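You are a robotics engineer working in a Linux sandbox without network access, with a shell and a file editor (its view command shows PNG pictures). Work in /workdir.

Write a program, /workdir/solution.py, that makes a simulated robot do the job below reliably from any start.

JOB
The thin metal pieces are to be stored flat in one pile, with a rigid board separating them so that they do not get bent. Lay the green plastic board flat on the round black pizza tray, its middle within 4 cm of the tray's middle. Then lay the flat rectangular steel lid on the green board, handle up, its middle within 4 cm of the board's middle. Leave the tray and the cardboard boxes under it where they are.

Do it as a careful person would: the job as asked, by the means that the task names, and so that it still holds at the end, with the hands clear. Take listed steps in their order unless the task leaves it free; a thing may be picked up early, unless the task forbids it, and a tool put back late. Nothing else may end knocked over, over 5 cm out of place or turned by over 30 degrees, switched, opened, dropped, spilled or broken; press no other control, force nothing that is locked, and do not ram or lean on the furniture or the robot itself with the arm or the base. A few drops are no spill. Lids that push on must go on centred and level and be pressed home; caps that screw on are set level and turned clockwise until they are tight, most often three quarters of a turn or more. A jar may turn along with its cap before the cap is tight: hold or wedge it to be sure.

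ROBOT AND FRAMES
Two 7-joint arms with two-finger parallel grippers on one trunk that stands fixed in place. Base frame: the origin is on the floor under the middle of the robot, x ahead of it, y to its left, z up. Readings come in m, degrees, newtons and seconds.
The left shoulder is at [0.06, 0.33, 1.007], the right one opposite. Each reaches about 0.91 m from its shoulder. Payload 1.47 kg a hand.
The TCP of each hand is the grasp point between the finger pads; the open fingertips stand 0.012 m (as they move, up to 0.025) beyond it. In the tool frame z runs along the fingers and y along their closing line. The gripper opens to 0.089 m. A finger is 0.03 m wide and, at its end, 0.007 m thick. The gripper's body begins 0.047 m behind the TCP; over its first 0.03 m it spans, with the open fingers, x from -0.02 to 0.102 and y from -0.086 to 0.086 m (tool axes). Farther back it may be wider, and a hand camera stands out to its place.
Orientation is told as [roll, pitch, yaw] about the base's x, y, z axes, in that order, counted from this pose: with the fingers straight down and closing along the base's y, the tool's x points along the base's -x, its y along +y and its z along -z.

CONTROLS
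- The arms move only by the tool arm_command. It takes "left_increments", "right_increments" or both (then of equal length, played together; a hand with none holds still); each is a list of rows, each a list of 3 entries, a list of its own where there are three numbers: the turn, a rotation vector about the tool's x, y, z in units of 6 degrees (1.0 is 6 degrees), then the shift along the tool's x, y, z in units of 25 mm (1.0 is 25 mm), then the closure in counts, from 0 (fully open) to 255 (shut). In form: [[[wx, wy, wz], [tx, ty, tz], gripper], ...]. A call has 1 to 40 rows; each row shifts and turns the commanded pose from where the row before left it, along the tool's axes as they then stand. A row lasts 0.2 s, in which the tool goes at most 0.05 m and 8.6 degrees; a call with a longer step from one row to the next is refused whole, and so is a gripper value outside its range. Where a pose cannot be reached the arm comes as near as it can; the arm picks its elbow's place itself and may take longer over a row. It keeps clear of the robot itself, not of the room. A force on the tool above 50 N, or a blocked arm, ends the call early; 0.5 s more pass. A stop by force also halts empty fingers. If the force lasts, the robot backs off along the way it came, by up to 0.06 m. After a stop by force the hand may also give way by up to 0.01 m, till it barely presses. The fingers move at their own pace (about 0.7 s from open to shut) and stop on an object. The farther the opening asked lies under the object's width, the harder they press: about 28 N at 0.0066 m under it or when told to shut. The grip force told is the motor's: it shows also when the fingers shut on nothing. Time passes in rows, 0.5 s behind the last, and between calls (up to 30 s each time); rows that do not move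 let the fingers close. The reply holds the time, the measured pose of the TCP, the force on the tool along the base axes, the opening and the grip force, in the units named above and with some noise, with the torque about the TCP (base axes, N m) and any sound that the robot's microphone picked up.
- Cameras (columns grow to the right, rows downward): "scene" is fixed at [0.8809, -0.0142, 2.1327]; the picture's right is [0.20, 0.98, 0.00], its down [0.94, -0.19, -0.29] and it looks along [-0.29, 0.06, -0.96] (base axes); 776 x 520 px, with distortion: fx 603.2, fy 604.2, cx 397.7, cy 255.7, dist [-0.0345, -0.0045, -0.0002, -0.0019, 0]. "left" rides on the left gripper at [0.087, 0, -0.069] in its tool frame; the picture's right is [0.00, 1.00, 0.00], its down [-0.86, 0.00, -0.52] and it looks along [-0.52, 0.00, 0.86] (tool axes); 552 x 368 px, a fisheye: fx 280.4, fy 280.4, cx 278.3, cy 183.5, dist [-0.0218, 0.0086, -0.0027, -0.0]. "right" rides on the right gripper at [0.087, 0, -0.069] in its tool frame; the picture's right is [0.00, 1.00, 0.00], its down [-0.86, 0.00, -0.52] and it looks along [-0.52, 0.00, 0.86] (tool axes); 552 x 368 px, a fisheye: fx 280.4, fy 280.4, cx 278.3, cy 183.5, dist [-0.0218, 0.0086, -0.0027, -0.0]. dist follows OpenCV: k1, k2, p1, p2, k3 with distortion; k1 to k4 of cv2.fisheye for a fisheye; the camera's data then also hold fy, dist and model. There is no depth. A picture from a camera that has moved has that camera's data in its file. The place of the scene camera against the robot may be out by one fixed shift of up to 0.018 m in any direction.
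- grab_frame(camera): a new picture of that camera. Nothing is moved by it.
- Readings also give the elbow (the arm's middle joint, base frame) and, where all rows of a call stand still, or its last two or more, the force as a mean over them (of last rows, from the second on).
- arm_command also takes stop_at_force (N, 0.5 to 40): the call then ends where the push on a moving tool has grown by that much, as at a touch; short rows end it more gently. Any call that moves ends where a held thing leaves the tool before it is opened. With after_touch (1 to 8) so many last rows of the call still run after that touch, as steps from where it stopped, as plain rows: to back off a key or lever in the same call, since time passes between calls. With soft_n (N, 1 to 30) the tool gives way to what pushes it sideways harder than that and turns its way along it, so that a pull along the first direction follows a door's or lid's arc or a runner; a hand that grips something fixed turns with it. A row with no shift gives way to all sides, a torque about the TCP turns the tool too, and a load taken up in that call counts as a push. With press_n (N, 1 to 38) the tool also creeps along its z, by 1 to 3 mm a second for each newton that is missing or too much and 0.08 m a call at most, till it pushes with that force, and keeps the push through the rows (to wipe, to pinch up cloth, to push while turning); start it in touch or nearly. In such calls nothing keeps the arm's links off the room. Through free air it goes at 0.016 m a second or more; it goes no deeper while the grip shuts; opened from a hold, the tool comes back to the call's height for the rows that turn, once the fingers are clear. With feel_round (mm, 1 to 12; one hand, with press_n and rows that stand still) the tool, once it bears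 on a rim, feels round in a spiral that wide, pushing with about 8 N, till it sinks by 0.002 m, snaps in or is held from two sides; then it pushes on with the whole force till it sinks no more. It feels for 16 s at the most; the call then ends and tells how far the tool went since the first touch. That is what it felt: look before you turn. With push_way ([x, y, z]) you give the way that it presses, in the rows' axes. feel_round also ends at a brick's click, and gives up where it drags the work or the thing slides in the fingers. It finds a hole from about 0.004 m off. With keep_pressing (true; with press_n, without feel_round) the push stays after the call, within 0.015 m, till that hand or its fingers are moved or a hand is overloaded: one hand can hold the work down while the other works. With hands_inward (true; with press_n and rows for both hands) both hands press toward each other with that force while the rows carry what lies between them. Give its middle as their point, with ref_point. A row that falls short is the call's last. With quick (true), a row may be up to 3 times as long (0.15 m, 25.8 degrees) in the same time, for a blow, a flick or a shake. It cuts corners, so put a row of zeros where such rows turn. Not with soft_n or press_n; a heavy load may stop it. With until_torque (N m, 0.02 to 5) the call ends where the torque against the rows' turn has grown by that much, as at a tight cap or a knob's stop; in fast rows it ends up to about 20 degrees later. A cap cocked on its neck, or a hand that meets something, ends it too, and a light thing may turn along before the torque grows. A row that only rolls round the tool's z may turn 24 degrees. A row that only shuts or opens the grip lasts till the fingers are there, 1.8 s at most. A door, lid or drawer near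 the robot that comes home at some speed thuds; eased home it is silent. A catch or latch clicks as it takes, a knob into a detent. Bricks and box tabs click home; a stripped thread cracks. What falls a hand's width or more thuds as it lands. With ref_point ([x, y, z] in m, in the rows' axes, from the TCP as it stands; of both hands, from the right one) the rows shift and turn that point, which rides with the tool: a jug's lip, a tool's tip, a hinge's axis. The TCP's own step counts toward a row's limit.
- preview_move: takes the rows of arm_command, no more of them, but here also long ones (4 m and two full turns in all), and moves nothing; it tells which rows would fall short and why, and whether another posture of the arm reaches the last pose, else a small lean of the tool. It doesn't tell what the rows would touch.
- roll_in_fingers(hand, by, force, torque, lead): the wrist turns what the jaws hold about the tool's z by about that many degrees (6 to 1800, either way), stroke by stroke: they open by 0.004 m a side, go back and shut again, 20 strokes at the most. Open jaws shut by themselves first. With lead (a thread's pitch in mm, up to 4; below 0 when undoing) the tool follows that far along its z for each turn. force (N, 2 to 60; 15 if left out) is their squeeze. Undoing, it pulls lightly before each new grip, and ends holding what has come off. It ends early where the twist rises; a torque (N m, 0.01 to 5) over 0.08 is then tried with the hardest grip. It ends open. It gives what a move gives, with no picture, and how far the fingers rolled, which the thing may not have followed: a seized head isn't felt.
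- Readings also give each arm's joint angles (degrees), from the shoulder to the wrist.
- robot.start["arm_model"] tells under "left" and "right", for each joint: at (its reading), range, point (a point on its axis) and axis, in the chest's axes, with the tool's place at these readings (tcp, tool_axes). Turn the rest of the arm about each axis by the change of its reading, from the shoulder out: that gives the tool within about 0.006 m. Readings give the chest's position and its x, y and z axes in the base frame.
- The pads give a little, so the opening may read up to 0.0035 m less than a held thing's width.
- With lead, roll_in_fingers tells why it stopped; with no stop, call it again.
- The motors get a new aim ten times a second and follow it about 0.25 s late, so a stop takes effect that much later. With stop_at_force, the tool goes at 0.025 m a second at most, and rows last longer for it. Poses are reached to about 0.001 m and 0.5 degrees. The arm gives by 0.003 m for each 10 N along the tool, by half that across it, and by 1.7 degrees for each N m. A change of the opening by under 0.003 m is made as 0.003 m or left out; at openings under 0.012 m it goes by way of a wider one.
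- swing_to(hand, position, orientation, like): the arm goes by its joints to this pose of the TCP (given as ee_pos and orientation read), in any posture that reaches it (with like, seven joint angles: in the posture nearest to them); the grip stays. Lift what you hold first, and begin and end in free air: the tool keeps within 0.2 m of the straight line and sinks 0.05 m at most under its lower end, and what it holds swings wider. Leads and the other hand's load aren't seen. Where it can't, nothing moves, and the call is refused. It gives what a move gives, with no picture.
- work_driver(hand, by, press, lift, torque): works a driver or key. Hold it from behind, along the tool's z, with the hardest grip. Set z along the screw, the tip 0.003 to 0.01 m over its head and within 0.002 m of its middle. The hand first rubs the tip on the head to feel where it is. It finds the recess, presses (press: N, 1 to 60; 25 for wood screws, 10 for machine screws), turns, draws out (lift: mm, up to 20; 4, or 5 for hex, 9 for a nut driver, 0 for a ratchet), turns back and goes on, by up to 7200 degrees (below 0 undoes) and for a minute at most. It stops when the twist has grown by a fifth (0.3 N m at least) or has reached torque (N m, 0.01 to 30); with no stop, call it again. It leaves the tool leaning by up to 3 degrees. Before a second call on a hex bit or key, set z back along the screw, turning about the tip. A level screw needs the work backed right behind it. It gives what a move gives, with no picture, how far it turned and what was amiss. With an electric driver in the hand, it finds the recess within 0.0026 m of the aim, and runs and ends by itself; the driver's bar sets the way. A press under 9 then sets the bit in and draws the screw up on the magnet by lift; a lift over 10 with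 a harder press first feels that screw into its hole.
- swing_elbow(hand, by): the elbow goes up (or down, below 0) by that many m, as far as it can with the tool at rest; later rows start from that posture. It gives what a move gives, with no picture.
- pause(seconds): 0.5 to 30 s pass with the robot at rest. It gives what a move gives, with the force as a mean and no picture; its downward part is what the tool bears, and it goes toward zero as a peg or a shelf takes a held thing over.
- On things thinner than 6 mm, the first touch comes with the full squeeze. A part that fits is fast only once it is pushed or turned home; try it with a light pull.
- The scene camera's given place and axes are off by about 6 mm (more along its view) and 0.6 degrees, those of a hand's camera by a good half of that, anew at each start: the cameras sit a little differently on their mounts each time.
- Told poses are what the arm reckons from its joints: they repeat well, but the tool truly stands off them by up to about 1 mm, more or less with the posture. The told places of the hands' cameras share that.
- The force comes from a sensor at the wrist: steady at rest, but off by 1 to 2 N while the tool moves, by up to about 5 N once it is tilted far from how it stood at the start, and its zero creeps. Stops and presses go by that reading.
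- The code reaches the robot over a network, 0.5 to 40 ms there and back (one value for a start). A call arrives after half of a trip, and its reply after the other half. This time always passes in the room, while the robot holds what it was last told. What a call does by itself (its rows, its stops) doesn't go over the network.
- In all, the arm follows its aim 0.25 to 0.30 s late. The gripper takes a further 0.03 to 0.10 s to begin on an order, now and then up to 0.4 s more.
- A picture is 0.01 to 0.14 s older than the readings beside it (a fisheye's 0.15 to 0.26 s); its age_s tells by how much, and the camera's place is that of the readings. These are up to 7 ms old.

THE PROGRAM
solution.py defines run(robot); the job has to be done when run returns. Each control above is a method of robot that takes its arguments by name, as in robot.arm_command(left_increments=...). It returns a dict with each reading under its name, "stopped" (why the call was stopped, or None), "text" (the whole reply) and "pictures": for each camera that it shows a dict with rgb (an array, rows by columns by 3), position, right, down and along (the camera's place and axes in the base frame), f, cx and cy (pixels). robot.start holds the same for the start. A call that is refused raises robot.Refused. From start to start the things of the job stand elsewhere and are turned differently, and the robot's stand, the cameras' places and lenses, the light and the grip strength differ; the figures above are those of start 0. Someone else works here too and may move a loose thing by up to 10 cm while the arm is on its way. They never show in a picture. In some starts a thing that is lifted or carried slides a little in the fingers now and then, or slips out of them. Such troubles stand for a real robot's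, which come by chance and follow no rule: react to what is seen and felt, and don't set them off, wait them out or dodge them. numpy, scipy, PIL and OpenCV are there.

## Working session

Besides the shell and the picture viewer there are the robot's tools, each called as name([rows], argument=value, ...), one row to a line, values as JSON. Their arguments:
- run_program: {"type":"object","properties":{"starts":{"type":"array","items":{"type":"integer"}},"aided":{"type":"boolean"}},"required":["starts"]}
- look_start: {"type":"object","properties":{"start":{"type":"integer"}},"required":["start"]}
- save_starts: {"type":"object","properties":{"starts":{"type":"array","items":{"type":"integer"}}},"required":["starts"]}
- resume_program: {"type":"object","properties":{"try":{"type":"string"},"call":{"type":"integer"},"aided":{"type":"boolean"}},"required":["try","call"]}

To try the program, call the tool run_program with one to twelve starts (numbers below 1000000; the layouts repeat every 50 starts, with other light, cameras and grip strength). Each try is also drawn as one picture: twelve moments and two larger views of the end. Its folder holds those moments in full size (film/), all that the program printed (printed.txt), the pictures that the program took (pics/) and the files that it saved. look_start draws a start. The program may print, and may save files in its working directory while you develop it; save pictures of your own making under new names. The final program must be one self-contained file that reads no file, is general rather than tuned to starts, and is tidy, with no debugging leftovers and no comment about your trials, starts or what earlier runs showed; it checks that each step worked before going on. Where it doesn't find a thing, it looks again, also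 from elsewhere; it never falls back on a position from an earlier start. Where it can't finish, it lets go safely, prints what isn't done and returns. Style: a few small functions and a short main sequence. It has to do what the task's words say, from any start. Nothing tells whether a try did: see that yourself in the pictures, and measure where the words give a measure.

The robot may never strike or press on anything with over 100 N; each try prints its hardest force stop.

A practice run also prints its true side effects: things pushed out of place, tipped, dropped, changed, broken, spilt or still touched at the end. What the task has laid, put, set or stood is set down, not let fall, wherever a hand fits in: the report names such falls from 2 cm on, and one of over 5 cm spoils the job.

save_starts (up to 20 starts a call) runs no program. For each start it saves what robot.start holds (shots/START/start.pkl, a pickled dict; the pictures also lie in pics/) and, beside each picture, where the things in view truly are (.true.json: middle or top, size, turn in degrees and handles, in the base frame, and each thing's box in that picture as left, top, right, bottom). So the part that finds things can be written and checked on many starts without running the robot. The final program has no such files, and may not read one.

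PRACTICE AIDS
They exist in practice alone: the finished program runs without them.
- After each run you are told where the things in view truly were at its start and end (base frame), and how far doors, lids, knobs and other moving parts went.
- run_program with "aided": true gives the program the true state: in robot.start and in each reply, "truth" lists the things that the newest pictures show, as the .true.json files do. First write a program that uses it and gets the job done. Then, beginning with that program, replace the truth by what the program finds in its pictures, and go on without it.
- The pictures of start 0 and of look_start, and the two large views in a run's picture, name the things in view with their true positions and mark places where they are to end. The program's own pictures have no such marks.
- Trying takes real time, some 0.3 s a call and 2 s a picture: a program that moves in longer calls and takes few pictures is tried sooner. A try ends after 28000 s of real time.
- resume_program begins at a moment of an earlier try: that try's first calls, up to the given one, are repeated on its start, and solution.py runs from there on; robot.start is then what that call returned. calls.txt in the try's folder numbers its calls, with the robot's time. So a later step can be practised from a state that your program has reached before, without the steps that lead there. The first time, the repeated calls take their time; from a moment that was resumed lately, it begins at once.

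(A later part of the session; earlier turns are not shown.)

run_program(starts=[56,60], aided=true)

```text
start 56: the program ran to its end; ended at 118 s after 77 calls; force stops 0; side effects: none; picture: runs/015_start56/film.png
truly, at the start (base frame, m): prep board middle [0.63, 0.247, 0.989], turned 91.0 degrees; pizza tray middle [0.67, -0.11, 0.969], turned 90.0 degrees; pan lid middle [0.585, -0.486, 0.898], turned -165.0 degrees; pizza box middle [0.67, -0.11, 0.94], turned 90.0 degrees; small steel pan middle [0.638, 0.25, 0.93], turned 90.0 degrees; pizza box middle [0.67, -0.11, 0.9], turned 90.0 degrees
truly, at the end (base frame, m): prep board middle [0.677, -0.108, 0.986], turned 90.0 degrees; pizza tray middle [0.672, -0.11, 0.969], turned 90.0 degrees; pan lid middle [0.585, -0.486, 0.898], turned -165.0 degrees; pizza box middle [0.671, -0.11, 0.94], turned 90.0 degrees; pizza box middle [0.67, -0.11, 0.9], turned 90.0 degrees; small steel pan middle [0.638, 0.25, 0.93], turned 90.0 degrees; cup drawer middle [0.613, -0.03, 0.734], slid to 0.0 (shut 0.0, open 0.32); water urn tap lever middle [0.815, -0.42, 1.053], turned to 0.0 degrees (shut 0.0, open 60.0)
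truly, parts that move: label printer print button slides from 0 (shut) to 4 (open) mm: -0 at the start, -0 to -0 on the way, -0 at the end; label printer roll cover turns from 0 (shut) to 100 (open) degrees: 0 at the start, 0 to 0 on the way, 0 at the end; cup drawer slides from 0 (shut) to 320 (open) mm: 0 at the start, 0 to 0 on the way, 0 at the end; label scale tare button slides from 0 (shut) to 2 (open) mm: -0 at the start, -0 to -0 on the way, -0 at the end; ramekin drawer slides from 0 (shut) to 320 (open) mm: 0 at the start, 0 to 0 on the way, 0 at the end; water urn tap lever turns from 0 (shut) to 60 (open) degrees: 0 at the start, 0 to 0 on the way, 0 at the end; water urn heat dial turns from 180 (shut) to 0 (open) degrees: 180 at the start, 180 to 180 on the way, 180 at the end
The board lies on the tray and the lid on the board.

start 60: the program ran to its end; ended at 87 s after 88 calls; force stops 0; side effects: none; picture: runs/015_start60/film.png
truly, at the start (base frame, m): prep board middle [0.58, 0.347, 0.989], turned 91.0 degrees; pizza tray middle [0.62, -0.01, 0.969], turned 90.0 degrees; pan lid middle [0.558, -0.303, 0.898], turned -90.0 degrees; pizza box middle [0.62, -0.01, 0.94], turned 90.0 degrees; pizza box middle [0.62, -0.01, 0.9], turned 90.0 degrees
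truly, at the end (base frame, m): prep board middle [0.554, 0.347, 0.989], turned 91.0 degrees; pizza tray middle [0.62, -0.01, 0.969], turned 90.0 degrees; pan lid middle [0.558, -0.303, 0.898], turned -90.0 degrees; small steel pan middle [0.588, 0.35, 0.93], turned 90.0 degrees; label printer print button middle [0.703, 0.45, 0.955], slid to -0.0 (shut 0.0, open 0.004); pizza box middle [0.62, -0.01, 0.94], turned 90.0 degrees; pizza box middle [0.62, -0.01, 0.9], turned 90.0 degrees; cup drawer middle [0.563, 0.07, 0.734], slid to 0.0 (shut 0.0, open 0.32)
truly, parts that move: label printer print button slides from 0 (shut) to 4 (open) mm: -0 at the start, -0 to -0 on the way, -0 at the end; cup drawer slides from 0 (shut) to 320 (open) mm: 0 at the start, 0 to 0 on the way, 0 at the end; label printer roll cover turns from 0 (shut) to 100 (open) degrees: 0 at the start, 0 to 0 on the way, 0 at the end
carry_board: the right arm cannot swing to [0.387 0.29  1.104]: it found no way there; nothing moved
carry_board: the right hand did not get to [0.387 0.29  0.984]: out of reach
carry_board: the right hand did not get to [0.387 0.29  0.984]: out of reach
carry_board: the right hand did not get to [0.387 0.29  0.984]: out of reach
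carry_board: the right hand did not get to [0.387 0.29  0.984]: out of reach
carry_board: the right hand did not get to [0.387 0.29  0.984]: out of reach
carry_board: the right hand did not get to [0.387 0.29  0.984]: out of reach
carry_board: the right hand did not get to [0.387 0.29  0.984]: out of reach
Not done: carry_board, push_board, <lambda> (the right hand did not get to [0.387 0.29  0.984]: out of reach)
```

```bash
cd /workdir; ls; ls dev runs; cat dev/mk.sh; cat dev/head.py dev/arm.py
```

```text
dev
pics
runs
shots
solution.py
start0
tr.py
dev:
arm.py
collect.py
deep.py
devlog.py
drop.py
e1.py
e2.py
e3.py
e4.py
e5.py
e5job.py
e6.py
head.py
job.py
k2.py
k3.py
k4.py
kin.py
lg.py
lib0.py
logw.py
mk.sh
mont.py
see.py
see_multi.py
sees.py
t1.py
t2.py
t3.py
tr.py

runs:
003_start0
004_start10
005_start10
006_start10
007_start0
007_start14
007_start17
007_start25
007_start3
007_start6
008_start0
009_start0
010_start0
011_start53
011_start64
012_start53
012_start64
013_start50
013_start51
013_start52
013_start53
013_start54
013_start55
013_start56
013_start57
013_start60
013_start67
013_start69
013_start78
014_start58
014_start59
014_start61
014_start62
014_start63
014_start65
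015_start56
015_start60
#!/bin/sh
cd /workdir/dev; cat head.py arm.py see.py job.py "$@" > ../solution.py; python -m pyflakes ../solution.py 2>/dev/null | head; python -c "import ast;ast.parse(open('../solution.py').read())"
"""Lay the green board on the pizza tray, then lay the steel lid on the board."""
from collections import namedtuple

import cv2
import numpy as np
from scipy.ndimage import map_coordinates
from scipy.optimize import minimize
from scipy.spatial.transform import Rotation

# Sizes of the things, in m.
BOARD_LENGTH, BOARD_WIDTH, BOARD_THICKNESS = 0.34, 0.25, 0.018
LID_LENGTH, LID_WIDTH, LID_THICKNESS = 0.316, 0.177, 0.005
BAR_LENGTH, BAR_HEIGHT, BAR_THICKNESS = 0.07, 0.026, 0.008
TRAY_RADIUS = 0.15
RIM_OVER_COUNTER = 0.098

# The robot.
FULL_GAP, FINGER_WIDTH = 0.089, 0.03
SHOULDER = {"left": np.array([0.06, 0.33, 1.007]), "right": np.array([0.06, -0.33, 1.007])}
FINGERS_DOWN = np.diag([-1.0, 1.0, -1.0])
CAMERA_AT = np.array([0.087, 0.0, -0.069])
CAMERA_AXES = np.array([[0.0, 1.0, 0.0], [-0.856, 0.0, -0.517], [-0.517, 0.0, 0.856]])
AHEAD, LEFT, UP = np.eye(3)

# The way of working.
WORK_AREA = np.array([0.65, 0.0, 0.99])  # the middle of the region that is searched first
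OVERHANG = 0.09  # the board is laid this far short of the tray's middle, then pushed home
LANE = 0.08  # the lid travels at least this far short of it, clear of what stands behind
LEAN = 22  # degrees that the wrist leans over the lid's bar
TRIES = 8

# The middle of a thing's top face, and its axes (columns: along its length, across it, up).
Place = namedtuple("Place", "at axes")


class Trouble(Exception):
    """A step did not work."""


def heading(degrees):
    return np.array([np.cos(np.radians(degrees)), np.sin(np.radians(degrees)), 0.0])


def bearing(vector):
    return np.degrees(np.arctan2(vector[1], vector[0]))


def wrap(degrees, period=360):
    return (degrees + period / 2) % period - period / 2


def turned(degrees, axis=UP):
    return Rotation.from_rotvec(np.radians(degrees) * axis).as_matrix()


def apart(a, b):
    return np.linalg.norm((a - b)[:2])


def at_height(point, z):
    return np.r_[point[:2], z]


def level(point):
    return Place(np.array(point), np.eye(3))


def slopes(place):
    return place.axes[2, 2] < 0.9999


# ---------------------------------------------------------------- the arms

class Arm:
    """One arm, moved to poses given in the base frame."""

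    def __init__(self, robot, hand):
        self.robot, self.hand, self.state = robot, hand, robot.start
        self.closure = 0

    def read(self, name):
        return np.array(self.state[f"{self.hand}_{name}"])

    @property
    def at(self):
        return self.read("ee_pos")

    @property
    def axes(self):
        return Rotation.from_euler("xyz", self.read("orientation"), degrees=True).as_matrix() @ FINGERS_DOWN

    @property
    def gap(self):
        return float(self.read("finger_gap"))

    def rows(self, path, step):
        """Rows that lead in straight lines through the (position, axes) pairs of the path."""
        rows, at, axes = [], self.at, self.axes
        for goal, goal_axes in path:
            turn = Rotation.from_matrix(axes.T @ goal_axes).as_rotvec(degrees=True)
            count = int(max(np.linalg.norm(goal - at) / step, np.linalg.norm(turn) / (250 * step))) + 1
            for k in range(count):
                now = axes @ Rotation.from_rotvec(turn * k / count, degrees=True).as_matrix()
                shift = now.T @ (goal - at) / count
                rows.append([(turn / count / 6).tolist(), (shift / 0.025).tolist(), self.closure])
            at, axes = goal, goal_axes
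        return rows

    def play(self, rows, **options):
        for first in range(0, len(rows), 40):
            self.state = self.robot.arm_command(**{f"{self.hand}_increments": rows[first:first + 40]}, **options)
            if self.state["stopped"]:
                break
        return self.state["stopped"]

    def reaches(self, path):
        reply = self.robot.preview_move(**{f"{self.hand}_increments": self.rows(path, 0.1)[:40]})
        return "every row is in reach" in reply["text"]

    def move(self, at, axes, step=0.025, guard=None):
        """Go straight to a pose; with a guard (N), a push of that size on the way is a fault."""
        stopped = self.play(self.rows([(at, axes)], step), **({"stop_at_force": guard} if guard else {}))
        off = np.degrees(Rotation.from_matrix(self.axes.T @ axes).magnitude())
        if stopped or np.linalg.norm(self.at - at) > 0.008 or off > 4:
            raise Trouble(f"the {self.hand} hand did not get to {at.round(3)}: {stopped or 'out of reach'}")

    def touch(self, at, axes, force):
        """Creep toward a pose until the tool meets something; tells whether it did."""
        return bool(self.play(self.rows([(at, axes)], 0.002), stop_at_force=force))

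    def swing(self, at, axes, like):
        angles = Rotation.from_matrix(axes @ FINGERS_DOWN).as_euler("xyz", degrees=True)
        try:
            self.state = self.robot.swing_to(hand=self.hand, position=at.tolist(), orientation=angles.tolist(),
                                             like=[float(q) for q in like])
        except self.robot.Refused as refusal:
            raise Trouble(f"the {self.hand} arm cannot swing to {at.round(3)}: {refusal}")
        if self.state["stopped"]:
            raise Trouble(f"the {self.hand} arm's swing was stopped: {self.state['stopped']}")

    def set_gap(self, gap):
        self.closure = int(round(255 * (1 - gap / FULL_GAP)))
        self.play([[[0, 0, 0], [0, 0, 0], self.closure]])

    def load(self):
        """The downward force on the tool at rest."""
        self.state = self.robot.pause(seconds=0.6)
        return -float(self.read("force")[2])

    def holds(self):
        self.load()
        return self.closure == 255 and self.gap > 0.003

    def lift(self, thickness, height, weight):
        """Grip a thing of that thickness, raise it and feel that at least that weight (N) came along."""
        empty = self.load()
        self.set_gap(0)
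        if abs(self.gap - thickness) > 0.004:
            raise Trouble(f"the fingers closed to {self.gap:.4f} m, not to {thickness} m")
        self.move(self.at + height * UP, self.axes, step=0.004)
        if self.load() - empty < weight:
            raise Trouble("nothing came up with the hand")

    def set_down(self, depth, force):
        """Lower the held thing till it rests, then open a little; tells whether it was set down so."""
        rests = self.touch(self.at - depth * UP, self.axes, force) and self.holds()
        if rests:
            self.set_gap(self.gap + 0.014)
        return rests
```

```bash
cd /workdir; cat dev/see.py
```

```text
# ---------------------------------------------------------------- seeing

# points and tangents: the outline in the thing's own frame; depth: how far its sides go down;
# tone: turns a picture into one in which that outline stands out; grain: the faintest edge there;
# yaws: the turns to search; plain: points of the top face that show no edge.
Model = namedtuple("Model", "name points tangents depth tone grain yaws plain", defaults=[np.zeros((0, 3))])
CELL = 0.003
CLEARLY_SEEN = 0.45


def rectangle(length, width, corner):
    points, tangents = [], []
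    for along, across, span, off in ((AHEAD, LEFT, length, width), (LEFT, AHEAD, width, length)):
        for side in (-1, 1):
            for s in np.linspace(corner - span / 2, span / 2 - corner, int(span / 0.008)):
                points.append(s * along + side * off / 2 * across)
                tangents.append(np.cross(UP, side * across))
    return np.array(points), np.array(tangents)


def lid_outline():
    points, tangents = rectangle(LID_LENGTH, LID_WIDTH, 0.004)
    bar = np.linspace(-0.5, 0.5, 36)[:, None] * BAR_LENGTH * AHEAD + BAR_HEIGHT * UP
    return np.r_[points, bar], np.r_[tangents, np.tile(AHEAD, (len(bar), 1))]


def lid_face():
    points = [[x, y, 0] for x in np.linspace(-0.135, 0.135, 15) for y in np.linspace(-0.065, 0.065, 7)]
    return np.array([p for p in points if abs(p[0]) > 0.07 or abs(p[1]) > 0.04])


def circle(radius):
    spokes = np.array([heading(a) for a in range(0, 360, 3)])
    return radius * spokes, np.cross(UP, spokes)


def greenness(rgb):
    red, green, blue = rgb.transpose(2, 0, 1)
    return 100 * np.clip((green - np.maximum(red, blue)) / (green + 15), 0.02, 0.2)


def cardboardness(rgb):
    red, green, blue = rgb.transpose(2, 0, 1)
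    return np.clip(np.minimum(red, 1.2 * green) - blue, 5, 70)


def brightness(rgb):
    return rgb.mean(axis=2)


BOARD = Model("board", *rectangle(BOARD_LENGTH, BOARD_WIDTH, 0.02), BOARD_THICKNESS, greenness, 1.5, range(0, 180, 3))
TRAY = Model("tray", *circle(TRAY_RADIUS), 0.0, cardboardness, 3.0, [0])
LID = Model("lid", *lid_outline(), 0.0, brightness, 0.3, range(0, 180, 2), lid_face())


def project(picture, points):
    """Columns and rows at which points of the base frame show in a picture."""
    x, y, z = (np.dot(points - picture["position"], picture[axis]) for axis in ("right", "down", "along"))
    k = picture["dist"]
    if picture["model"] == "fisheye":
        r = np.hypot(x, y) + 1e-9
        angle = np.arctan2(r, z)
        scale = angle * np.polyval([k[3], k[2], k[1], k[0], 1], np.minimum(angle, 1.4) ** 2) / r
        x, y = x * scale, y * scale
    else:
        x, y = x / z, y / z
        r2 = np.minimum(x * x + y * y, 1.5)
        scale = np.polyval([k[4], k[1], k[0], 1], r2)
        x, y = (x * scale + 2 * k[2] * x * y + k[3] * (r2 + 2 * x * x),
                y * scale + 2 * k[3] * x * y + k[2] * (r2 + 2 * y * y))
    return picture["f"] * x + picture["cx"], picture["fy"] * y + picture["cy"]


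def usable(picture):
    """The part of a picture that shows the room, not the hand's own fingers or the lens's edge."""
    rows, columns = np.indices(picture["rgb"].shape[:2])
    mask = np.ones(rows.shape, bool)
    if picture["model"] == "fisheye":
        off, down = columns - picture["cx"], rows - picture["cy"]
        between = (abs(off) < 900 * picture["gap"]) & (down < 150)
        mask = ((down < 22) | between) & (np.hypot(off, down) < 275)
    return mask.astype(np.float32)


def blur(image, sigma):
    if np.iscomplexobj(image):
        return blur(image.real, sigma) + 1j * blur(image.imag, sigma)
    return cv2.GaussianBlur(np.ascontiguousarray(image), (0, 0), sigma)


def edge_field(tone, mask, grain):
    """For each pixel, the squared direction of the edge there: size 1 on a clear edge, 0 on none."""
    down, across = np.gradient(blur(tone, 0.8))
    slope = across + 1j * down
    slope -= blur(slope, 4)
    mask = cv2.erode(mask, np.ones((5, 5)), borderValue=0) > 0.99
    floor = grain + (1.5 * np.median(abs(slope[mask])) if mask.any() else 0)
    return mask * blur(slope ** 2, 1) / (blur(abs(slope) ** 2, 1) + floor ** 2)


def plane_edges(model, picture, grid):
    """A picture's edge field laid onto a plane, given as a grid of its points."""
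    columns, rows = (m.astype(np.float32) for m in project(picture, grid))
    pixels_per_cell = picture["f"] * CELL / np.linalg.norm(grid.mean(axis=(0, 1)) - picture["position"])
    tone = blur(model.tone(picture["rgb"].astype(np.float32)), 0.35 * pixels_per_cell)
    tone = cv2.remap(tone, columns, rows, cv2.INTER_LINEAR, borderMode=cv2.BORDER_REPLICATE)
    return blur(edge_field(tone, cv2.remap(usable(picture), columns, rows, cv2.INTER_LINEAR), model.grain), 0.8)


def search(model, picture, plane, reach):
    """The place in a plane, within reach (m along its two axes), where the outline fits best."""
    margin = int(0.22 / CELL)
    u, v = (CELL * np.arange(-int(r / CELL) - margin, int(r / CELL) + margin + 1) for r in reach)
    grid = plane.at + u[None, :, None] * plane.axes[:, 0] + v[:, None, None] * plane.axes[:, 1]
    fields = {z: plane_edges(model, picture, grid + z * plane.axes[:, 2]) for z in set(model.points[:, 2])}
    clutter, best = abs(fields[0]).astype(np.float32), (-np.inf, None)

    def under(field, point):
        i, j = np.rint(point[:2] / CELL).astype(int) + margin
        return field[j:j + len(v) - 2 * margin, i:i + len(u) - 2 * margin]

    for yaw in model.yaws:
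        score, facing = -sum(under(clutter, point) for point in model.plain @ turned(yaw).T), {}
        for z, point, tangent in zip(model.points[:, 2], model.points @ turned(yaw).T, model.tangents @ turned(yaw).T):
            angle = round(2 * bearing(tangent)) % 360
            if (z, angle) not in facing:
                facing[z, angle] = -(fields[z] * np.exp(-1j * np.radians(angle))).real.astype(np.float32)
            score += under(facing[z, angle], point)
        j, i = np.unravel_index(score.argmax(), score.shape)
        if score[j, i] > best[0]:
            best = score[j, i], Place(grid[j + margin, i + margin], plane.axes @ turned(yaw))
    return best[1]


def sample(image, picture, place, points):
    """An image's values where points, given in a thing's own frame, show in the picture."""
    return map_coordinates(image, project(picture, place.at + points @ place.axes.T)[::-1], order=1)


def agreement(model, place, picture, field):
    """How well each point of the outline lies on an edge of the picture, from -1 to 1."""
    points, tangents = place.at + model.points @ place.axes.T, model.tangents @ place.axes.T
    side_shows = np.sum(np.cross(tangents, place.axes[:, 2]) * (picture["position"] - points), axis=1) > 0
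    points = points - model.depth * side_shows[:, None] * place.axes[:, 2]
    (u, v), (u2, v2) = project(picture, points), project(picture, points + 0.001 * tangents)
    direction = np.exp(2j * np.arctan2(v2 - v, u2 - u))
    return -(map_coordinates(field, [v, u], order=1) * direction.conj()).real


def clearness(model, place, picture, field):
    """The share of the outline in view that shows (of a handle too), less the share of the face that is not plain."""
    shows = agreement(model, place, picture, field) > 0.4
    in_view = sample(usable(picture), picture, place, model.points) > 0.5
    parts = [model.points[:, 2] == z for z in set(model.points[:, 2])]
    share = min(shows[part].sum() / max(in_view[part].sum(), 0.6 * part.sum()) for part in parts)
    return share - np.sum(sample(abs(field), picture, place, model.plain) > 0.4) / max(len(model.plain), 1)


def refine(model, picture, place):
    """Fit a rough place to the picture's edges; gives how clearly the thing shows there, and the place."""
    field = edge_field(model.tone(picture["rgb"].astype(np.float32)), usable(picture), model.grain)
    sight = picture["position"] - place.at
    shifts = np.c_[place.axes[:, :2], 2 * sight / np.linalg.norm(sight)]

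    def moved(x):
        turn = np.r_[x[4:] * 15, x[3] * 6] if slopes(place) else x[3] * 6 * UP
        return Place(place.at + shifts @ x[:3], place.axes @ Rotation.from_rotvec(turn).as_matrix())

    def misfit(x, softened):
        return 20 * np.sum(x[2:] ** 2) - agreement(model, moved(x), picture, softened).mean()

    x = np.zeros(6 if slopes(place) else 4)
    for sigma in (3, 1.2):
        simplex = x + 0.0015 * sigma * np.r_[np.zeros((1, len(x))), np.eye(len(x))]
        x = minimize(misfit, x, args=(blur(field, sigma),), method="Nelder-Mead",
                     options={"initial_simplex": simplex, "xatol": 1e-4, "fatol": 1e-4}).x
    return clearness(model, moved(x), picture, field), moved(x)


class Eyes:
    """The three cameras."""

    def __init__(self, robot, arms):
        self.robot, self.arms = robot, {arm.hand: arm for arm in arms}
        self.scene_shift = np.zeros(3)

    def picture(self, camera):
        picture = self.robot.grab_frame(camera=camera)["pictures"][camera]
        if camera == "scene":
            return dict(picture, position=picture["position"] + self.scene_shift)
        return dict(picture, gap=self.arms[camera].gap)

    def find(self, model, cameras, planes, reach):
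        """A thing's place in one of the planes, from the first camera that shows it clearly; else None."""
        for camera in cameras:
            picture = self.picture(camera)
            fits = [refine(model, picture, search(model, picture, plane, reach)) for plane in planes]
            seen, place = max(fits, key=lambda fit: fit[0] - 0.12 * slopes(fit[1]))
            if seen > CLEARLY_SEEN:
                return place
        return None

    def follow(self, model, cameras, place, reach=(0.13, 0.13)):
        """The place of a thing that is expected near the given one."""
        found = self.find(model, cameras, [place], reach)
        if found is None:
            raise Trouble(f"the {model.name} is not to be seen where it should be")
        return found
```

```bash
cd /workdir; cat dev/job.py; cat dev/devlog.py dev/deep.py dev/drop.py
```

```text
# ---------------------------------------------------------------- poses of the hands

def viewing(spot, aside):
    """The pose in which a hand's camera, on the hand's far side, looks down from over a spot and a little aside."""
    along = np.array([-0.02, aside, -0.4]) / np.linalg.norm([0.02, aside, 0.4])
    right = np.cross(along, AHEAD) / np.linalg.norm(np.cross(along, AHEAD))
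    axes = Rotation.from_matrix(np.c_[right, np.cross(along, right), along] @ CAMERA_AXES).as_matrix()
    return spot + 0.4 * UP - axes @ CAMERA_AT, axes


def board_grip(board, depth):
    """Fingers level, one over and one under the board, pointing at its middle from a depth inside its near edge."""
    fingers = heading(np.degrees(np.arcsin(np.clip((board.at[1] - 0.23) / 0.37, 0, 0.42))))
    back = np.min(np.array([BOARD_LENGTH, BOARD_WIDTH]) / 2 / (abs(fingers @ board.axes[:, :2]) + 1e-9)) - depth
    return board.at - back * fingers - BOARD_THICKNESS / 2 * UP, np.c_[np.cross(UP, fingers), UP, fingers]


def bar_grip(lid, toward, side):
    """Fingers across the lid's bar, the wrist leaning for reach toward a heading, the camera to one side."""
    across, up = lid.axes[:, 1] * np.sign(lid.axes[:, 1] @ heading(toward)), lid.axes[:, 2]
    fingers = -across * np.sin(np.radians(LEAN)) - up * np.cos(np.radians(LEAN))
    camera = side * np.cross(up, across)
    return lid.at + BAR_HEIGHT * up, np.c_[camera, np.cross(fingers, camera), fingers]


def reach_aside(place, length, width):
    """How far a rectangle reaches from its middle to the left and right."""
    return abs(place.axes[1, :2]) @ [length / 2, width / 2]


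def check_unmoved(before, after):
    turn = wrap(bearing(after.axes[:, 0]) - bearing(before.axes[:, 0]), 180)
    if apart(before.at, after.at) > 0.015 or abs(turn) > 6:
        raise Trouble("the board has moved")


# ---------------------------------------------------------------- the job

class Job:
    """The left hand holds its camera over the work; the right hand does the work."""

    def __init__(self, robot):
        self.left, self.arm = Arm(robot, "left"), Arm(robot, "right")
        self.robot, self.eyes = robot, Eyes(robot, [self.left, self.arm])
        self.board = self.board_start = self.tray = None
        self.pile_top = WORK_AREA[2]

    def look_for(self, model, planes, reach, viewpoints):
        """Search with a hand's camera from one viewpoint after the other, and with the other cameras too."""
        for arm, spot in viewpoints:
            arm.swing(*viewing(spot, 0), [bearing(spot - SHOULDER[arm.hand]), -20, 0, 100, 0, 80, 0])
            found = self.eyes.find(model, [arm.hand, "scene"], planes, reach)
            if found:
                return found
        raise Trouble(f"the {model.name} is not to be seen")

    def survey(self):
        """Find board and tray, and bring the scene camera into line with the left hand's."""
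        area = [level(WORK_AREA)], (0.25, 0.7)
        viewpoints = [(arm, WORK_AREA + [-0.12, y, 0]) for arm, y in ((self.arm, -0.3), (self.left, 0.35), (self.left, 0.15))]
        tray, board = (self.eyes.find(model, ["scene"], *area) or self.look_for(model, *area, viewpoints)
                       for model in (TRAY, BOARD))
        spot = np.array([tray.at[0] - 0.1, 0.8 * board.at[1] + 0.2 * tray.at[1], board.at[2]])
        self.left.swing(*viewing(spot, -0.07), [-10, -25, 0, 95, 15, 80, 0])
        self.tray = self.eyes.follow(TRAY, ["left", "scene"], tray)
        self.board = self.eyes.follow(BOARD, ["left", "scene"], board)
        self.board_start, self.pile_top = self.board.at, self.board.at[2]
        from_above = self.eyes.find(TRAY, ["scene"], [self.tray], (0.04, 0.04))
        if from_above:
            self.eyes.scene_shift += self.tray.at - from_above.at

    def see_board(self):
        self.board = self.eyes.follow(BOARD, ["left", "scene"], level(self.board.at), (0.15, 0.45))
        return self.board

    def let_go(self):
        """Set down what is still held, and draw the hand back and up."""
        arm, clear = self.arm, self.pile_top + 0.14
        if arm.holds():
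            arm.set_down(0.2, 5)
        if arm.at[2] < clear - 0.02:
            back = arm.at - 0.075 * arm.axes[:, 2]
            arm.play(arm.rows([(back, arm.axes), (np.array([min(back[0], 0.5), back[1], clear]), arm.axes)], 0.015))

    def take_board(self, depth, height):
        """Reach round the board's near edge, feel for its top, grip it and lift it."""
        arm = self.arm
        at, axes = board_grip(self.see_board(), depth)
        front = at - (depth + 0.045) * axes[:, 2]
        arm.swing(front + 0.12 * UP, axes, [63, 20, 11, 110, -115, 65, 45])
        arm.set_gap(0.07)
        check_unmoved(self.board, self.see_board())
        arm.move(front, axes)
        arm.move(at, axes, guard=8)
        check_unmoved(self.board, self.see_board())
        if not arm.touch(at - 0.055 * UP, axes, 4):
            raise Trouble("the upper finger does not meet the board")
        arm.move(at_height(at, arm.at[2] + (arm.gap - BOARD_THICKNESS) / 2), axes, step=0.01)
        arm.lift(BOARD_THICKNESS, height, 4)

    def put_board(self):
        if not self.arm.set_down(0.06, 6):
            raise Trouble("the board was not set down")
        self.pile_top = self.arm.at[2] + BOARD_THICKNESS / 2
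        self.let_go()

    def draw_out_board(self):
        """Bring the board's near edge far enough over its support for a deep, firm grip."""
        if self.board_start[0] - self.see_board().at[0] < 0.02:
            self.take_board(0.015, 0.012)
            self.arm.move(self.arm.at + (self.board_start[0] - 0.028 - self.board.at[0]) * AHEAD, self.arm.axes, 0.008)
            self.put_board()
        if self.board_start[0] - self.see_board().at[0] < 0.02:
            raise Trouble("the board has not come forward")

    def carry_board(self):
        """Lay the board on the tray, its near edge standing out so that the lower finger has room."""
        arm = self.arm
        self.take_board(0.03, 0.03)
        if apart(self.board.at, self.tray.at) > 0.3:
            self.tray = self.eyes.follow(TRAY, ["left", "scene"], self.tray)
        goal = self.tray.at - OVERHANG * AHEAD
        for _ in range(2):
            board = self.see_board()
            square = turned(wrap(90 - bearing(board.axes[:, 0]), 180))
            arm.move(at_height(goal + square @ (arm.at - board.at), arm.at[2]), square @ arm.axes, step=0.012)
        self.put_board()
        if apart(self.see_board().at, goal) > 0.02:
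            raise Trouble("the board does not lie where it was set down")

    def push_board(self):
        """Slide the board to the tray's middle with both fingertips."""
        arm, axes = self.arm, turned(180) @ FINGERS_DOWN
        board = self.see_board()
        if self.tray.at[0] - board.at[0] > 0.01:
            edge = at_height(board.at - (BOARD_WIDTH + FINGER_WIDTH) / 2 * AHEAD, self.pile_top + 0.002)
            arm.swing(edge - 0.03 * AHEAD + 0.14 * UP, axes, [40, 0, 0, 100, 0, 90, 35])
            arm.set_gap(FULL_GAP)
            check_unmoved(board, self.see_board())
            arm.move(edge - 0.03 * AHEAD, axes)
            arm.move(edge + at_height(self.tray.at - board.at, 0), axes, step=0.005, guard=15)
            arm.move(arm.at - 0.02 * AHEAD, axes)
            self.let_go()
        if apart(self.see_board().at, self.tray.at) > 0.025:
            raise Trouble("the board is off the tray's middle")

    def find_lid(self):
        """The lid lies on the counter or, after a slip, on the board or against its edge."""
        board = self.see_board()
        counter = self.tray.at + [-0.05, -0.42, LID_THICKNESS - RIM_OVER_COUNTER]
        edge = board.at + [-0.05, -reach_aside(board, BOARD_LENGTH, BOARD_WIDTH), LID_THICKNESS]
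        planes = [level(counter), level(board.at + LID_THICKNESS * UP)]
        planes += [Place(edge, turned(slope, AHEAD)) for slope in (23, 31, 41, 53)]
        viewpoints = [(self.arm, counter + [x, y, 0.01]) for x, y in ((-0.08, 0.07), (-0.1, 0.22), (-0.04, -0.05))]
        self.arm.set_gap(FULL_GAP)
        return self.look_for(LID, planes, (0.16, 0.2), viewpoints)

    def close_in(self, lid, toward, side):
        """Bring the fingers over the lid's bar, looking again on the way; gives the lid's place."""
        arm, lane = self.arm, [self.tray.at[0] - LANE, np.inf, np.inf]
        at, axes = bar_grip(lid, toward, side)
        way = bearing(at - SHOULDER["right"])
        ready = np.array([min(self.tray.at[0] - 0.17, 0.52), at[1], max(self.pile_top + 0.15, at[2] + 0.1)])
        arm.swing(ready, axes, [way, 0, 0, 90, 0, 85, way + 90 * side + 180 - toward])
        arm.set_gap(0.045)
        arm.move(np.minimum(at - 0.14 * axes[:, 2], lane), axes)
        return self.eyes.follow(LID, ["right", "scene"], lid)

    def lid_route(self, lid, at, axes, side):
        """From the grip to just over the board's middle: up clear of the pile, then in from its near side."""
        low = at + 0.015 * UP
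        if lid.at[2] < self.pile_top - 0.09:
            room = reach_aside(self.board, BOARD_LENGTH, BOARD_WIDTH) + max(reach_aside(lid, LID_LENGTH, LID_WIDTH), 0.11)
            low[:2] = min(low[0], self.tray.at[0] - LANE), self.board.at[1] - room - 0.045
        high = self.pile_top + LID_THICKNESS + BAR_HEIGHT + 0.035
        raised = bar_grip(Place(low, turned(bearing(axes[:, 0]))), bearing(-axes[:, 2]), side)[1]
        goal, goal_axes = bar_grip(self.board, 180, side)
        return [(low, axes), (at_height(low, high), raised), (np.array([low[0], goal[1], high]), goal_axes),
                (at_height(goal, high), goal_axes)]

    def take_lid(self):
        """Feel down till the fingertips meet the lid, grip its bar and lift it; gives the route to the board."""
        arm, lid = self.arm, self.find_lid()
        toward = 200 if self.board.at[1] - lid.at[1] < 0.31 else 180 + bearing(lid.at - SHOULDER["right"])
        toward += wrap(bearing(lid.axes[:, 1]) - toward, 180)
        side = 1 if toward > 135 else -1
        lid = self.close_in(lid, toward, side)
        at, axes = bar_grip(lid, toward, side)
        fingers = axes[:, 2]
        arm.move(at - 0.05 * fingers, axes)
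        if not arm.reaches([(at, axes)] + self.lid_route(lid, at, axes, side)):
            raise Trouble("the lid cannot be carried to the board in this grip")
        arm.touch(at - 0.012 * fingers, axes, 3)
        arm.move(arm.at - 0.003 * fingers, axes)
        arm.set_gap(0.016)
        arm.touch(at + 0.025 * fingers, axes, 3)
        arm.move(arm.at + 0.002 * lid.axes[:, 2], axes)
        route = self.lid_route(lid, arm.at, axes, side)
        arm.lift(BAR_THICKNESS, 0.015, 1.2)
        return route

    def carry_lid(self):
        """Lay the lid on the middle of the board, their long sides in line."""
        for pose in self.take_lid():
            self.arm.move(*pose, step=0.012)
        if not self.arm.set_down(0.06, 4):
            raise Trouble("the lid was not set down on the board")
        self.let_go()
        lid = self.eyes.follow(LID, ["left", "scene"], Place(self.board.at + LID_THICKNESS * UP, self.board.axes))
        if apart(lid.at, self.see_board().at) > 0.025:
            raise Trouble("the lid is off the board's middle")

    def attempt(self, step):
        """Do a step, beginning it anew from a clear hand when something goes wrong."""
        for tries_left in reversed(range(TRIES)):
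            try:
                return step()
            except (Trouble, self.robot.Refused) as trouble:
                print(f"{step.__name__}: {trouble}")
                self.let_go()
                if not tries_left:
                    raise


def run(robot):
    job = Job(robot)
    steps = [job.survey, job.draw_out_board, job.carry_board, job.push_board, job.carry_lid]
    try:
        while steps:
            job.attempt(steps[0])
            steps.pop(0)
        print("The board lies on the tray and the lid on the board.")
    except (Trouble, robot.Refused) as trouble:
        print(f"Not done: {', '.join(step.__name__ for step in steps)} ({trouble})")


# ---- dev logging
import pickle as _pk, time as _tm
_LOG=[]; _F=open('log.txt','w'); _TRUTH={}
_NAMES={'board':'prep board','tray':'pizza tray','lid':'pan lid'}
def _say(*a): _F.write(' '.join(map(str,a))+'\n'); _F.flush()
def _wrap(robot):
    class W:
        Refused=robot.Refused; start=robot.start
        def __getattr__(s,n):
            f=getattr(robot,n)
            def g(**k):
                try: r=f(**k)
                except robot.Refused as e: _say('   REFUSED',n,e); raise
                if n=='grab_frame':
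                    c=k['camera']; _LOG.append(dict(cam=c,pic=r['pictures'][c],truth=r.get('truth'),t=r.get('t'),fits=[]))
                elif n=='preview_move': _say('   preview',r['text'][:300])
                else:
                    h=k.get('hand') or ('left' if 'left_increments' in k else 'right')
                    _say('  ',n[:5],r['t'],h[0],r[h+'_ee_pos'],'F',r[h+'_force'],'M',r[h+'_moment'],'gap',r[h+'_finger_gap'],r[h+'_finger_force'],'q',[round(q) for q in r[h+'_joint angles']],(r['stopped'] or '')[:100],r.get('sound',''))
                return r
            return g
    return W()
_refine=refine
def refine(model,picture,place):
    q,p=_refine(model,picture,place); e=_LOG[-1]; txt=''
    for t in e['truth'] or []:
        if t['name']==_NAMES[model.name]:
            c=np.array(t['centre'])+[0,0,-.013 if model.name=='lid' else .009]; y=t['yaw']+(90 if model.name=='lid' else 0)
            txt=f"err {np.rint((p.at-c)*1000).astype(int).tolist()} {0 if model.name=='tray' else wrap(bearing(p.axes[:,0])-y,180):.1f} true {t['centre']} tilt {t['tilt']}"
    e['gap']=picture.get('gap'); e['fits'].append((model.name,q,tuple(p),tuple(place))); e['shift']=picture['position']-np.array(e['pic']['position'])
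    _say(f"      see#{len(_LOG)-1} {e['cam']} {model.name} {q:.2f} {p.at.round(3).tolist()} yaw {wrap(bearing(p.axes[:,0]),180):.0f} tilt {np.degrees(np.arccos(min(1,p.axes[2,2]))):.0f}",txt)
    return q,p
_run=run; _print=print
def print(*a): _say('PRINT',*a); _print(*[str(x)[:150] for x in a])
def run(robot):
    try: _run(_wrap(robot))
    finally: _pk.dump(_LOG,open('log.pkl','wb'))

_tb=Job.take_board
def _t(self,depth,height):
    _tb(self,depth,height)
    for k in range(3):
        self.arm.move(self.arm.at+[0,-.01 if k%2==0 else .01,0],self.arm.axes,step=.012) if k<2 else None
        self.arm.state=self.robot.pause(seconds=3); self.see_board()
Job.take_board=_t
Job.carry_lid=lambda self: None

# dev: let the lid go on the way, once, at a y offset from the board picked by the start
_take=Job.take_lid; _n=[0]
def _t(self):
    r=_take(self); _n[0]+=1
    if _n[0]==1:
        dy=_DROP[int(self.robot.start['right_ee_pos'][0]*1e4)%len(_DROP)]
        self.arm.move(*r[0],step=.012); self.arm.move(*r[1],step=.012)
        f=float(np.clip((self.board.at[1]+dy-r[1][0][1])/(r[2][0][1]-r[1][0][1]),0,1))
        R=r[1][1]@Rotation.from_rotvec(f*Rotation.from_matrix(r[1][1].T@r[2][1]).as_rotvec()).as_matrix()
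        self.arm.move(r[1][0]+f*(r[2][0]-r[1][0]),R,step=.012); self.arm.set_gap(.04); self.arm.load()
        raise Trouble(f'dev drop at {dy}')
    return r
Job.take_lid=_t
_DROP=[-.29,-.25,-.22,-.19,-.15]
```

```bash
cd /workdir; cat dev/lg.py; cat dev/kin.py; python dev/lg.py 015_start56 15 130 | cut -c1-200
```

```text
import sys,re
d,a,b=sys.argv[1],float(sys.argv[2]),float(sys.argv[3]); t=0
for l in open(f'/workdir/runs/{d}/log.txt'):
    m=re.match(r'\s+(arm_c|pause|swing) ([\d.]+)',l)
    if m: t=float(m[2])
    if a<=t<=b:
        l=re.sub(r' M \[.*?\]','',l.strip()); l=re.sub(r' q \[.*?\]','',l); l=re.sub(r'stopped in row (\d+) \(\w+ hand\): ',r'STOP\1 ',l).replace(', ',' ').replace('the force on the tool changed by as much as','F')
        print(l[:135])
import pickle, numpy as np
from scipy.spatial.transform import Rotation as Rot
from scipy.optimize import least_squares
d=pickle.load(open('/workdir/shots/0/start.pkl','rb'))
M=d['arm_model']; CH=np.array(d['chest position'])
def fk(h,q,pts=False):
    m=M[h]; R=np.eye(3); t=np.zeros(3); P=[]
    for a,p,ax,qq in zip(m['at'],m['point'],m['axis'],q):
        ax=np.array(ax)/np.linalg.norm(ax); p=np.array(p)
        P.append(R@p+t+CH)
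        r=Rot.from_rotvec(ax*np.radians(qq-a)).as_matrix()
        t=t+R@(p-r@p); R=R@r
    out=(R@np.array(m['tcp'])+t+CH, R@np.array(m['tool_axes']).T)
    return out+(np.array(P),) if pts else out
def ik(h,p,R,q0,w=0.0002):
    lo,hi=np.array(M[h]['range']).T
    q0=np.clip(q0,lo+1e-3,hi-1e-3)
    def f(q):
        a,b=fk(h,q)
        return np.r_[(a-p)*10,Rot.from_matrix(b@R.T).as_rotvec(),w*np.radians(q-q0)]
    r=least_squares(f,q0,bounds=(lo,hi),x_scale=57.)
    return r.x,np.linalg.norm(f(r.x)[:6])
def side(yaw,up,pitch=0):
    z=np.array([np.cos(np.radians(yaw)),np.sin(np.radians(yaw)),0]); y=np.array([0,0,up*1.])
    R=np.c_[np.cross(y,z),y,z]
    return Rot.from_rotvec(np.cross([0,0,1],z)*np.radians(pitch)).as_matrix()@R
if __name__=='__main__':
    np.set_printoptions(precision=3,suppress=True,linewidth=150)
    for h in M: print(h,fk(h,[0]*7,True))
    rng=np.random.default_rng(0)
    for h,p,yaw in [('left',[.47,.3,.989],0),('left',[.57,.3,.989],0),('left',[.47,-.05,.989],0),('left',[.47,.45,.989],0),('right',[.47,.2,.989],0),('right',[.47,-.2,.989],0)]:
        for up in (1,-1):
            print(h,p,yaw,up)
            for k in range(6):
                q0=np.array(M[h]['at'])+rng.normal(0,50,7)*(k>0)
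                q,e=ik(h,np.array(p),side(yaw,up),q0)
                if e<1e-2: print('   ',q.round(0),fk(h,q,True)[2][3])
arm_c 17.8 r [0.5276 0.2434 0.962] F [-0.7 -0.5 1.6] gap 0.0704 0.9 STOP11 F was asked; the commanded
arm_c 19.0 r [0.5259 0.2431 0.9871] F [-0.2 -0.7 0.2] gap 0.07 0.0
pause 20.1 r [0.5258 0.2437 0.9879] F [-0.3 -0.9 0.3] gap 0.07 0.1
arm_c 21.4 r [0.5257 0.2437 0.9882] F [-0.3 -0.8 0.8] gap 0.018 19.9
arm_c 22.8 r [0.5254 0.2431 0.9964] F [-0.4 -0.6 -7.8] gap 0.018 20.0
pause 23.9 r [0.5256 0.2434 0.9976] F [-0.1 -0.6 -8.5] gap 0.018 19.8
arm_c 25.8 r [0.5261 0.234 0.9992] F [0.1 -0.6 -8.7] gap 0.0184 19.7
pause 29.3 r [0.5262 0.2339 0.9994] F [-0.2 -0.5 -8.4] gap 0.0184 19.9
see#9 left board 0.95 [0.636 0.24 0.993] yaw -89 tilt 0 err [5 2 -13] 0.1 true [0.631 0.238 0.997] tilt 2
arm_c 30.3 r [0.5259 0.2438 0.9996] F [-0.4 -0.6 -8.6] gap 0.0188 19.8
pause 33.8 r [0.5262 0.2436 0.9998] F [-0.5 -0.5 -8.4] gap 0.0188 19.7
see#10 left board 0.95 [0.635 0.249 0.994] yaw -89 tilt 0 err [4 2 -12] 0.3 true [0.631 0.247 0.997] tilt 2
pause 37.5 r [0.5261 0.2436 0.9998] F [-0.5 -0.8 -8.5] gap 0.0188 19.9
see#11 left board 0.95 [0.635 0.249 0.993] yaw -89 tilt 0 err [4 2 -13] 0.3 true [0.631 0.247 0.997] tilt 2
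arm_c 39.0 r [0.4988 0.2443 1.0002] F [-0.6 -0.9 -7.0] gap 0.0204 19.4
arm_c 41.6 r [0.4993 0.244 0.9882] F [-0.3 -0.1 -2.3] gap 0.018 19.9 STOP10 F was asked; the commanded
pause 42.7 r [0.4993 0.244 0.9882] F [-0.4 -0.4 -3.3] gap 0.018 19.2
arm_c 44.9 r [0.4984 0.244 0.9872] F [0.0 -0.6 0.3] gap 0.032 0.0
pause 46.0 r [0.4985 0.244 0.9872] F [-0.3 -0.6 0.1] gap 0.032 0.1
arm_c 49.7 r [0.4239 0.2398 1.1362] F [-0.6 -0.7 0.2] gap 0.032 0.0
see#12 left board 0.93 [0.615 0.249 0.985] yaw -89 tilt 0 err [5 2 -13] 0.1 true [0.61 0.247 0.989] tilt 0
see#13 left board 0.93 [0.615 0.249 0.985] yaw -89 tilt 0 err [5 2 -13] 0.1 true [0.61 0.247 0.989] tilt 0
swing 50.9 r [0.4456 0.2407 1.0968] F [-0.4 -0.4 0.0] gap 0.032 0.1
arm_c 52.1 r [0.4458 0.2405 1.0965] F [-0.5 -0.6 0.3] gap 0.07 0.0
see#14 left board 0.93 [0.615 0.249 0.985] yaw -89 tilt 0 err [5 2 -13] 0.1 true [0.61 0.247 0.989] tilt 0
arm_c 54.0 r [0.4448 0.2406 0.976] F [-0.6 -0.6 0.1] gap 0.07 0.1
arm_c 57.6 r [0.5203 0.2438 0.9771] F [-0.5 -0.8 0.5] gap 0.07 0.0
see#15 left board 0.92 [0.615 0.249 0.986] yaw -89 tilt 0 err [5 2 -12] 0.1 true [0.61 0.247 0.989] tilt 0
arm_c 60.4 r [0.5203 0.2439 0.963] F [-0.9 -0.9 1.6] gap 0.07 0.9 STOP11 F was asked; the commanded
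arm_c 61.6 r [0.5202 0.244 0.9881] F [-0.5 -0.8 0.3] gap 0.07 0.0
pause 62.7 r [0.5203 0.2441 0.9882] F [-0.7 -0.6 0.1] gap 0.07 0.1
arm_c 63.8 r [0.5203 0.2441 0.9881] F [-0.5 -1.1 0.3] gap 0.018 19.6
arm_c 66.0 r [0.5195 0.2443 1.0173] F [-0.4 -0.9 -8.9] gap 0.018 20.0
pause 67.1 r [0.5195 0.2443 1.0173] F [-0.6 -0.8 -8.7] gap 0.018 19.9
arm_c 67.9 r [0.5198 0.2338 1.0176] F [-0.9 -0.6 -8.4] gap 0.018 19.7
pause 71.4 r [0.5196 0.234 1.0172] F [-0.2 -0.6 -8.7] gap 0.018 19.9
see#16 left board 0.92 [0.614 0.241 1.012] yaw -89 tilt 0 err [5 3 -14] 0.2 true [0.609 0.238 1.017] tilt 1
arm_c 73.1 r [0.5197 0.2448 1.0182] F [-0.4 -0.8 -8.7] gap 0.0192 20.0
pause 76.6 r [0.5197 0.2447 1.0183] F [-0.4 -0.6 -8.8] gap 0.0192 19.4
see#17 left board 0.92 [0.616 0.252 1.012] yaw -89 tilt 0 err [4 2 -13] 0.2 true [0.612 0.25 1.016] tilt 2
pause 80.3 r [0.5197 0.2447 1.0183] F [-0.5 -0.8 -8.8] gap 0.0192 19.9
see#18 left board 0.93 [0.616 0.252 1.012] yaw -89 tilt 0 err [4 2 -13] 0.3 true [0.612 0.25 1.016] tilt 2
see#19 left tray 0.97 [0.677 -0.11 0.963] yaw 2 tilt 0 err [7 0 -15] 0.0 true [0.67 -0.11 0.969] tilt 0
see#20 left board 0.92 [0.616 0.252 1.012] yaw -89 tilt 0 err [4 2 -13] 0.2 true [0.612 0.25 1.016] tilt 2
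arm_c 87.5 r [0.4895 -0.1166 1.0183] F [-0.3 -0.4 -8.2] gap 0.0192 19.5
see#21 left board 0.95 [0.587 -0.115 1.01] yaw -90 tilt 0 err [5 -2 -14] 0.1 true [0.582 -0.113 1.015] tilt 2
arm_c 88.4 r [0.4897 -0.1121 1.0178] F [0.1 -0.9 -8.8] gap 0.0192 19.3
arm_c 92.9 r [0.4899 -0.1119 0.9861] F [0.2 -1.1 -3.2] gap 0.018 20.0 STOP20 F was asked; the commanded
pause 94.0 r [0.4899 -0.1118 0.9862] F [-0.1 -0.6 -4.0] gap 0.018 20.3
arm_c 96.2 r [0.49 -0.1117 0.9847] F [-0.4 -0.7 0.0] gap 0.032 0.1
pause 97.3 r [0.4899 -0.1116 0.9849] F [-0.2 -0.7 0.2] gap 0.032 0.0
arm_c 101.1 r [0.4151 -0.1137 1.1337] F [-0.3 -1.1 0.2] gap 0.032 0.0
see#22 left board 0.95 [0.59 -0.11 0.982] yaw 90 tilt 0 err [8 -2 -13] -0.3 true [0.582 -0.108 0.986] tilt 0
see#23 left board 0.95 [0.59 -0.11 0.981] yaw 90 tilt 0 err [8 -2 -14] -0.3 true [0.582 -0.108 0.986] tilt 0
swing 104.3 r [0.4198 -0.1103 1.1358] F [0.5 0.1 -0.2] gap 0.032 0.0
arm_c 105.7 r [0.4197 -0.1103 1.1356] F [0.3 0.0 -0.1] gap 0.0888 0.1
see#24 left board 0.96 [0.59 -0.11 0.981] yaw 90 tilt 0 err [8 -2 -14] -0.3 true [0.582 -0.108 0.986] tilt 0
arm_c 107.8 r [0.42 -0.1104 0.9954] F [0.1 0.2 0.1] gap 0.0888 0.0
arm_c 113.1 r [0.5369 -0.1107 0.9957] F [-2.3 0.2 1.3] gap 0.0888 0.2
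arm_c 113.9 r [0.517 -0.1106 0.9957] F [0.3 0.1 0.3] gap 0.0888 0.0
pause 115.0 r [0.517 -0.1104 0.9958] F [0.1 -0.1 -0.2] gap 0.0888 0.0
arm_c 117.6 r [0.4994 -0.1104 1.1334] F [0.2 0.0 -0.2] gap 0.0888 0.0
see#25 left board 0.93 [0.684 -0.11 0.98] yaw -90 tilt 0 err [7 -2 -15] 0.3 true [0.677 -0.108 0.986] tilt 0
PRINT The board lies on the tray and the lid on the board.
```

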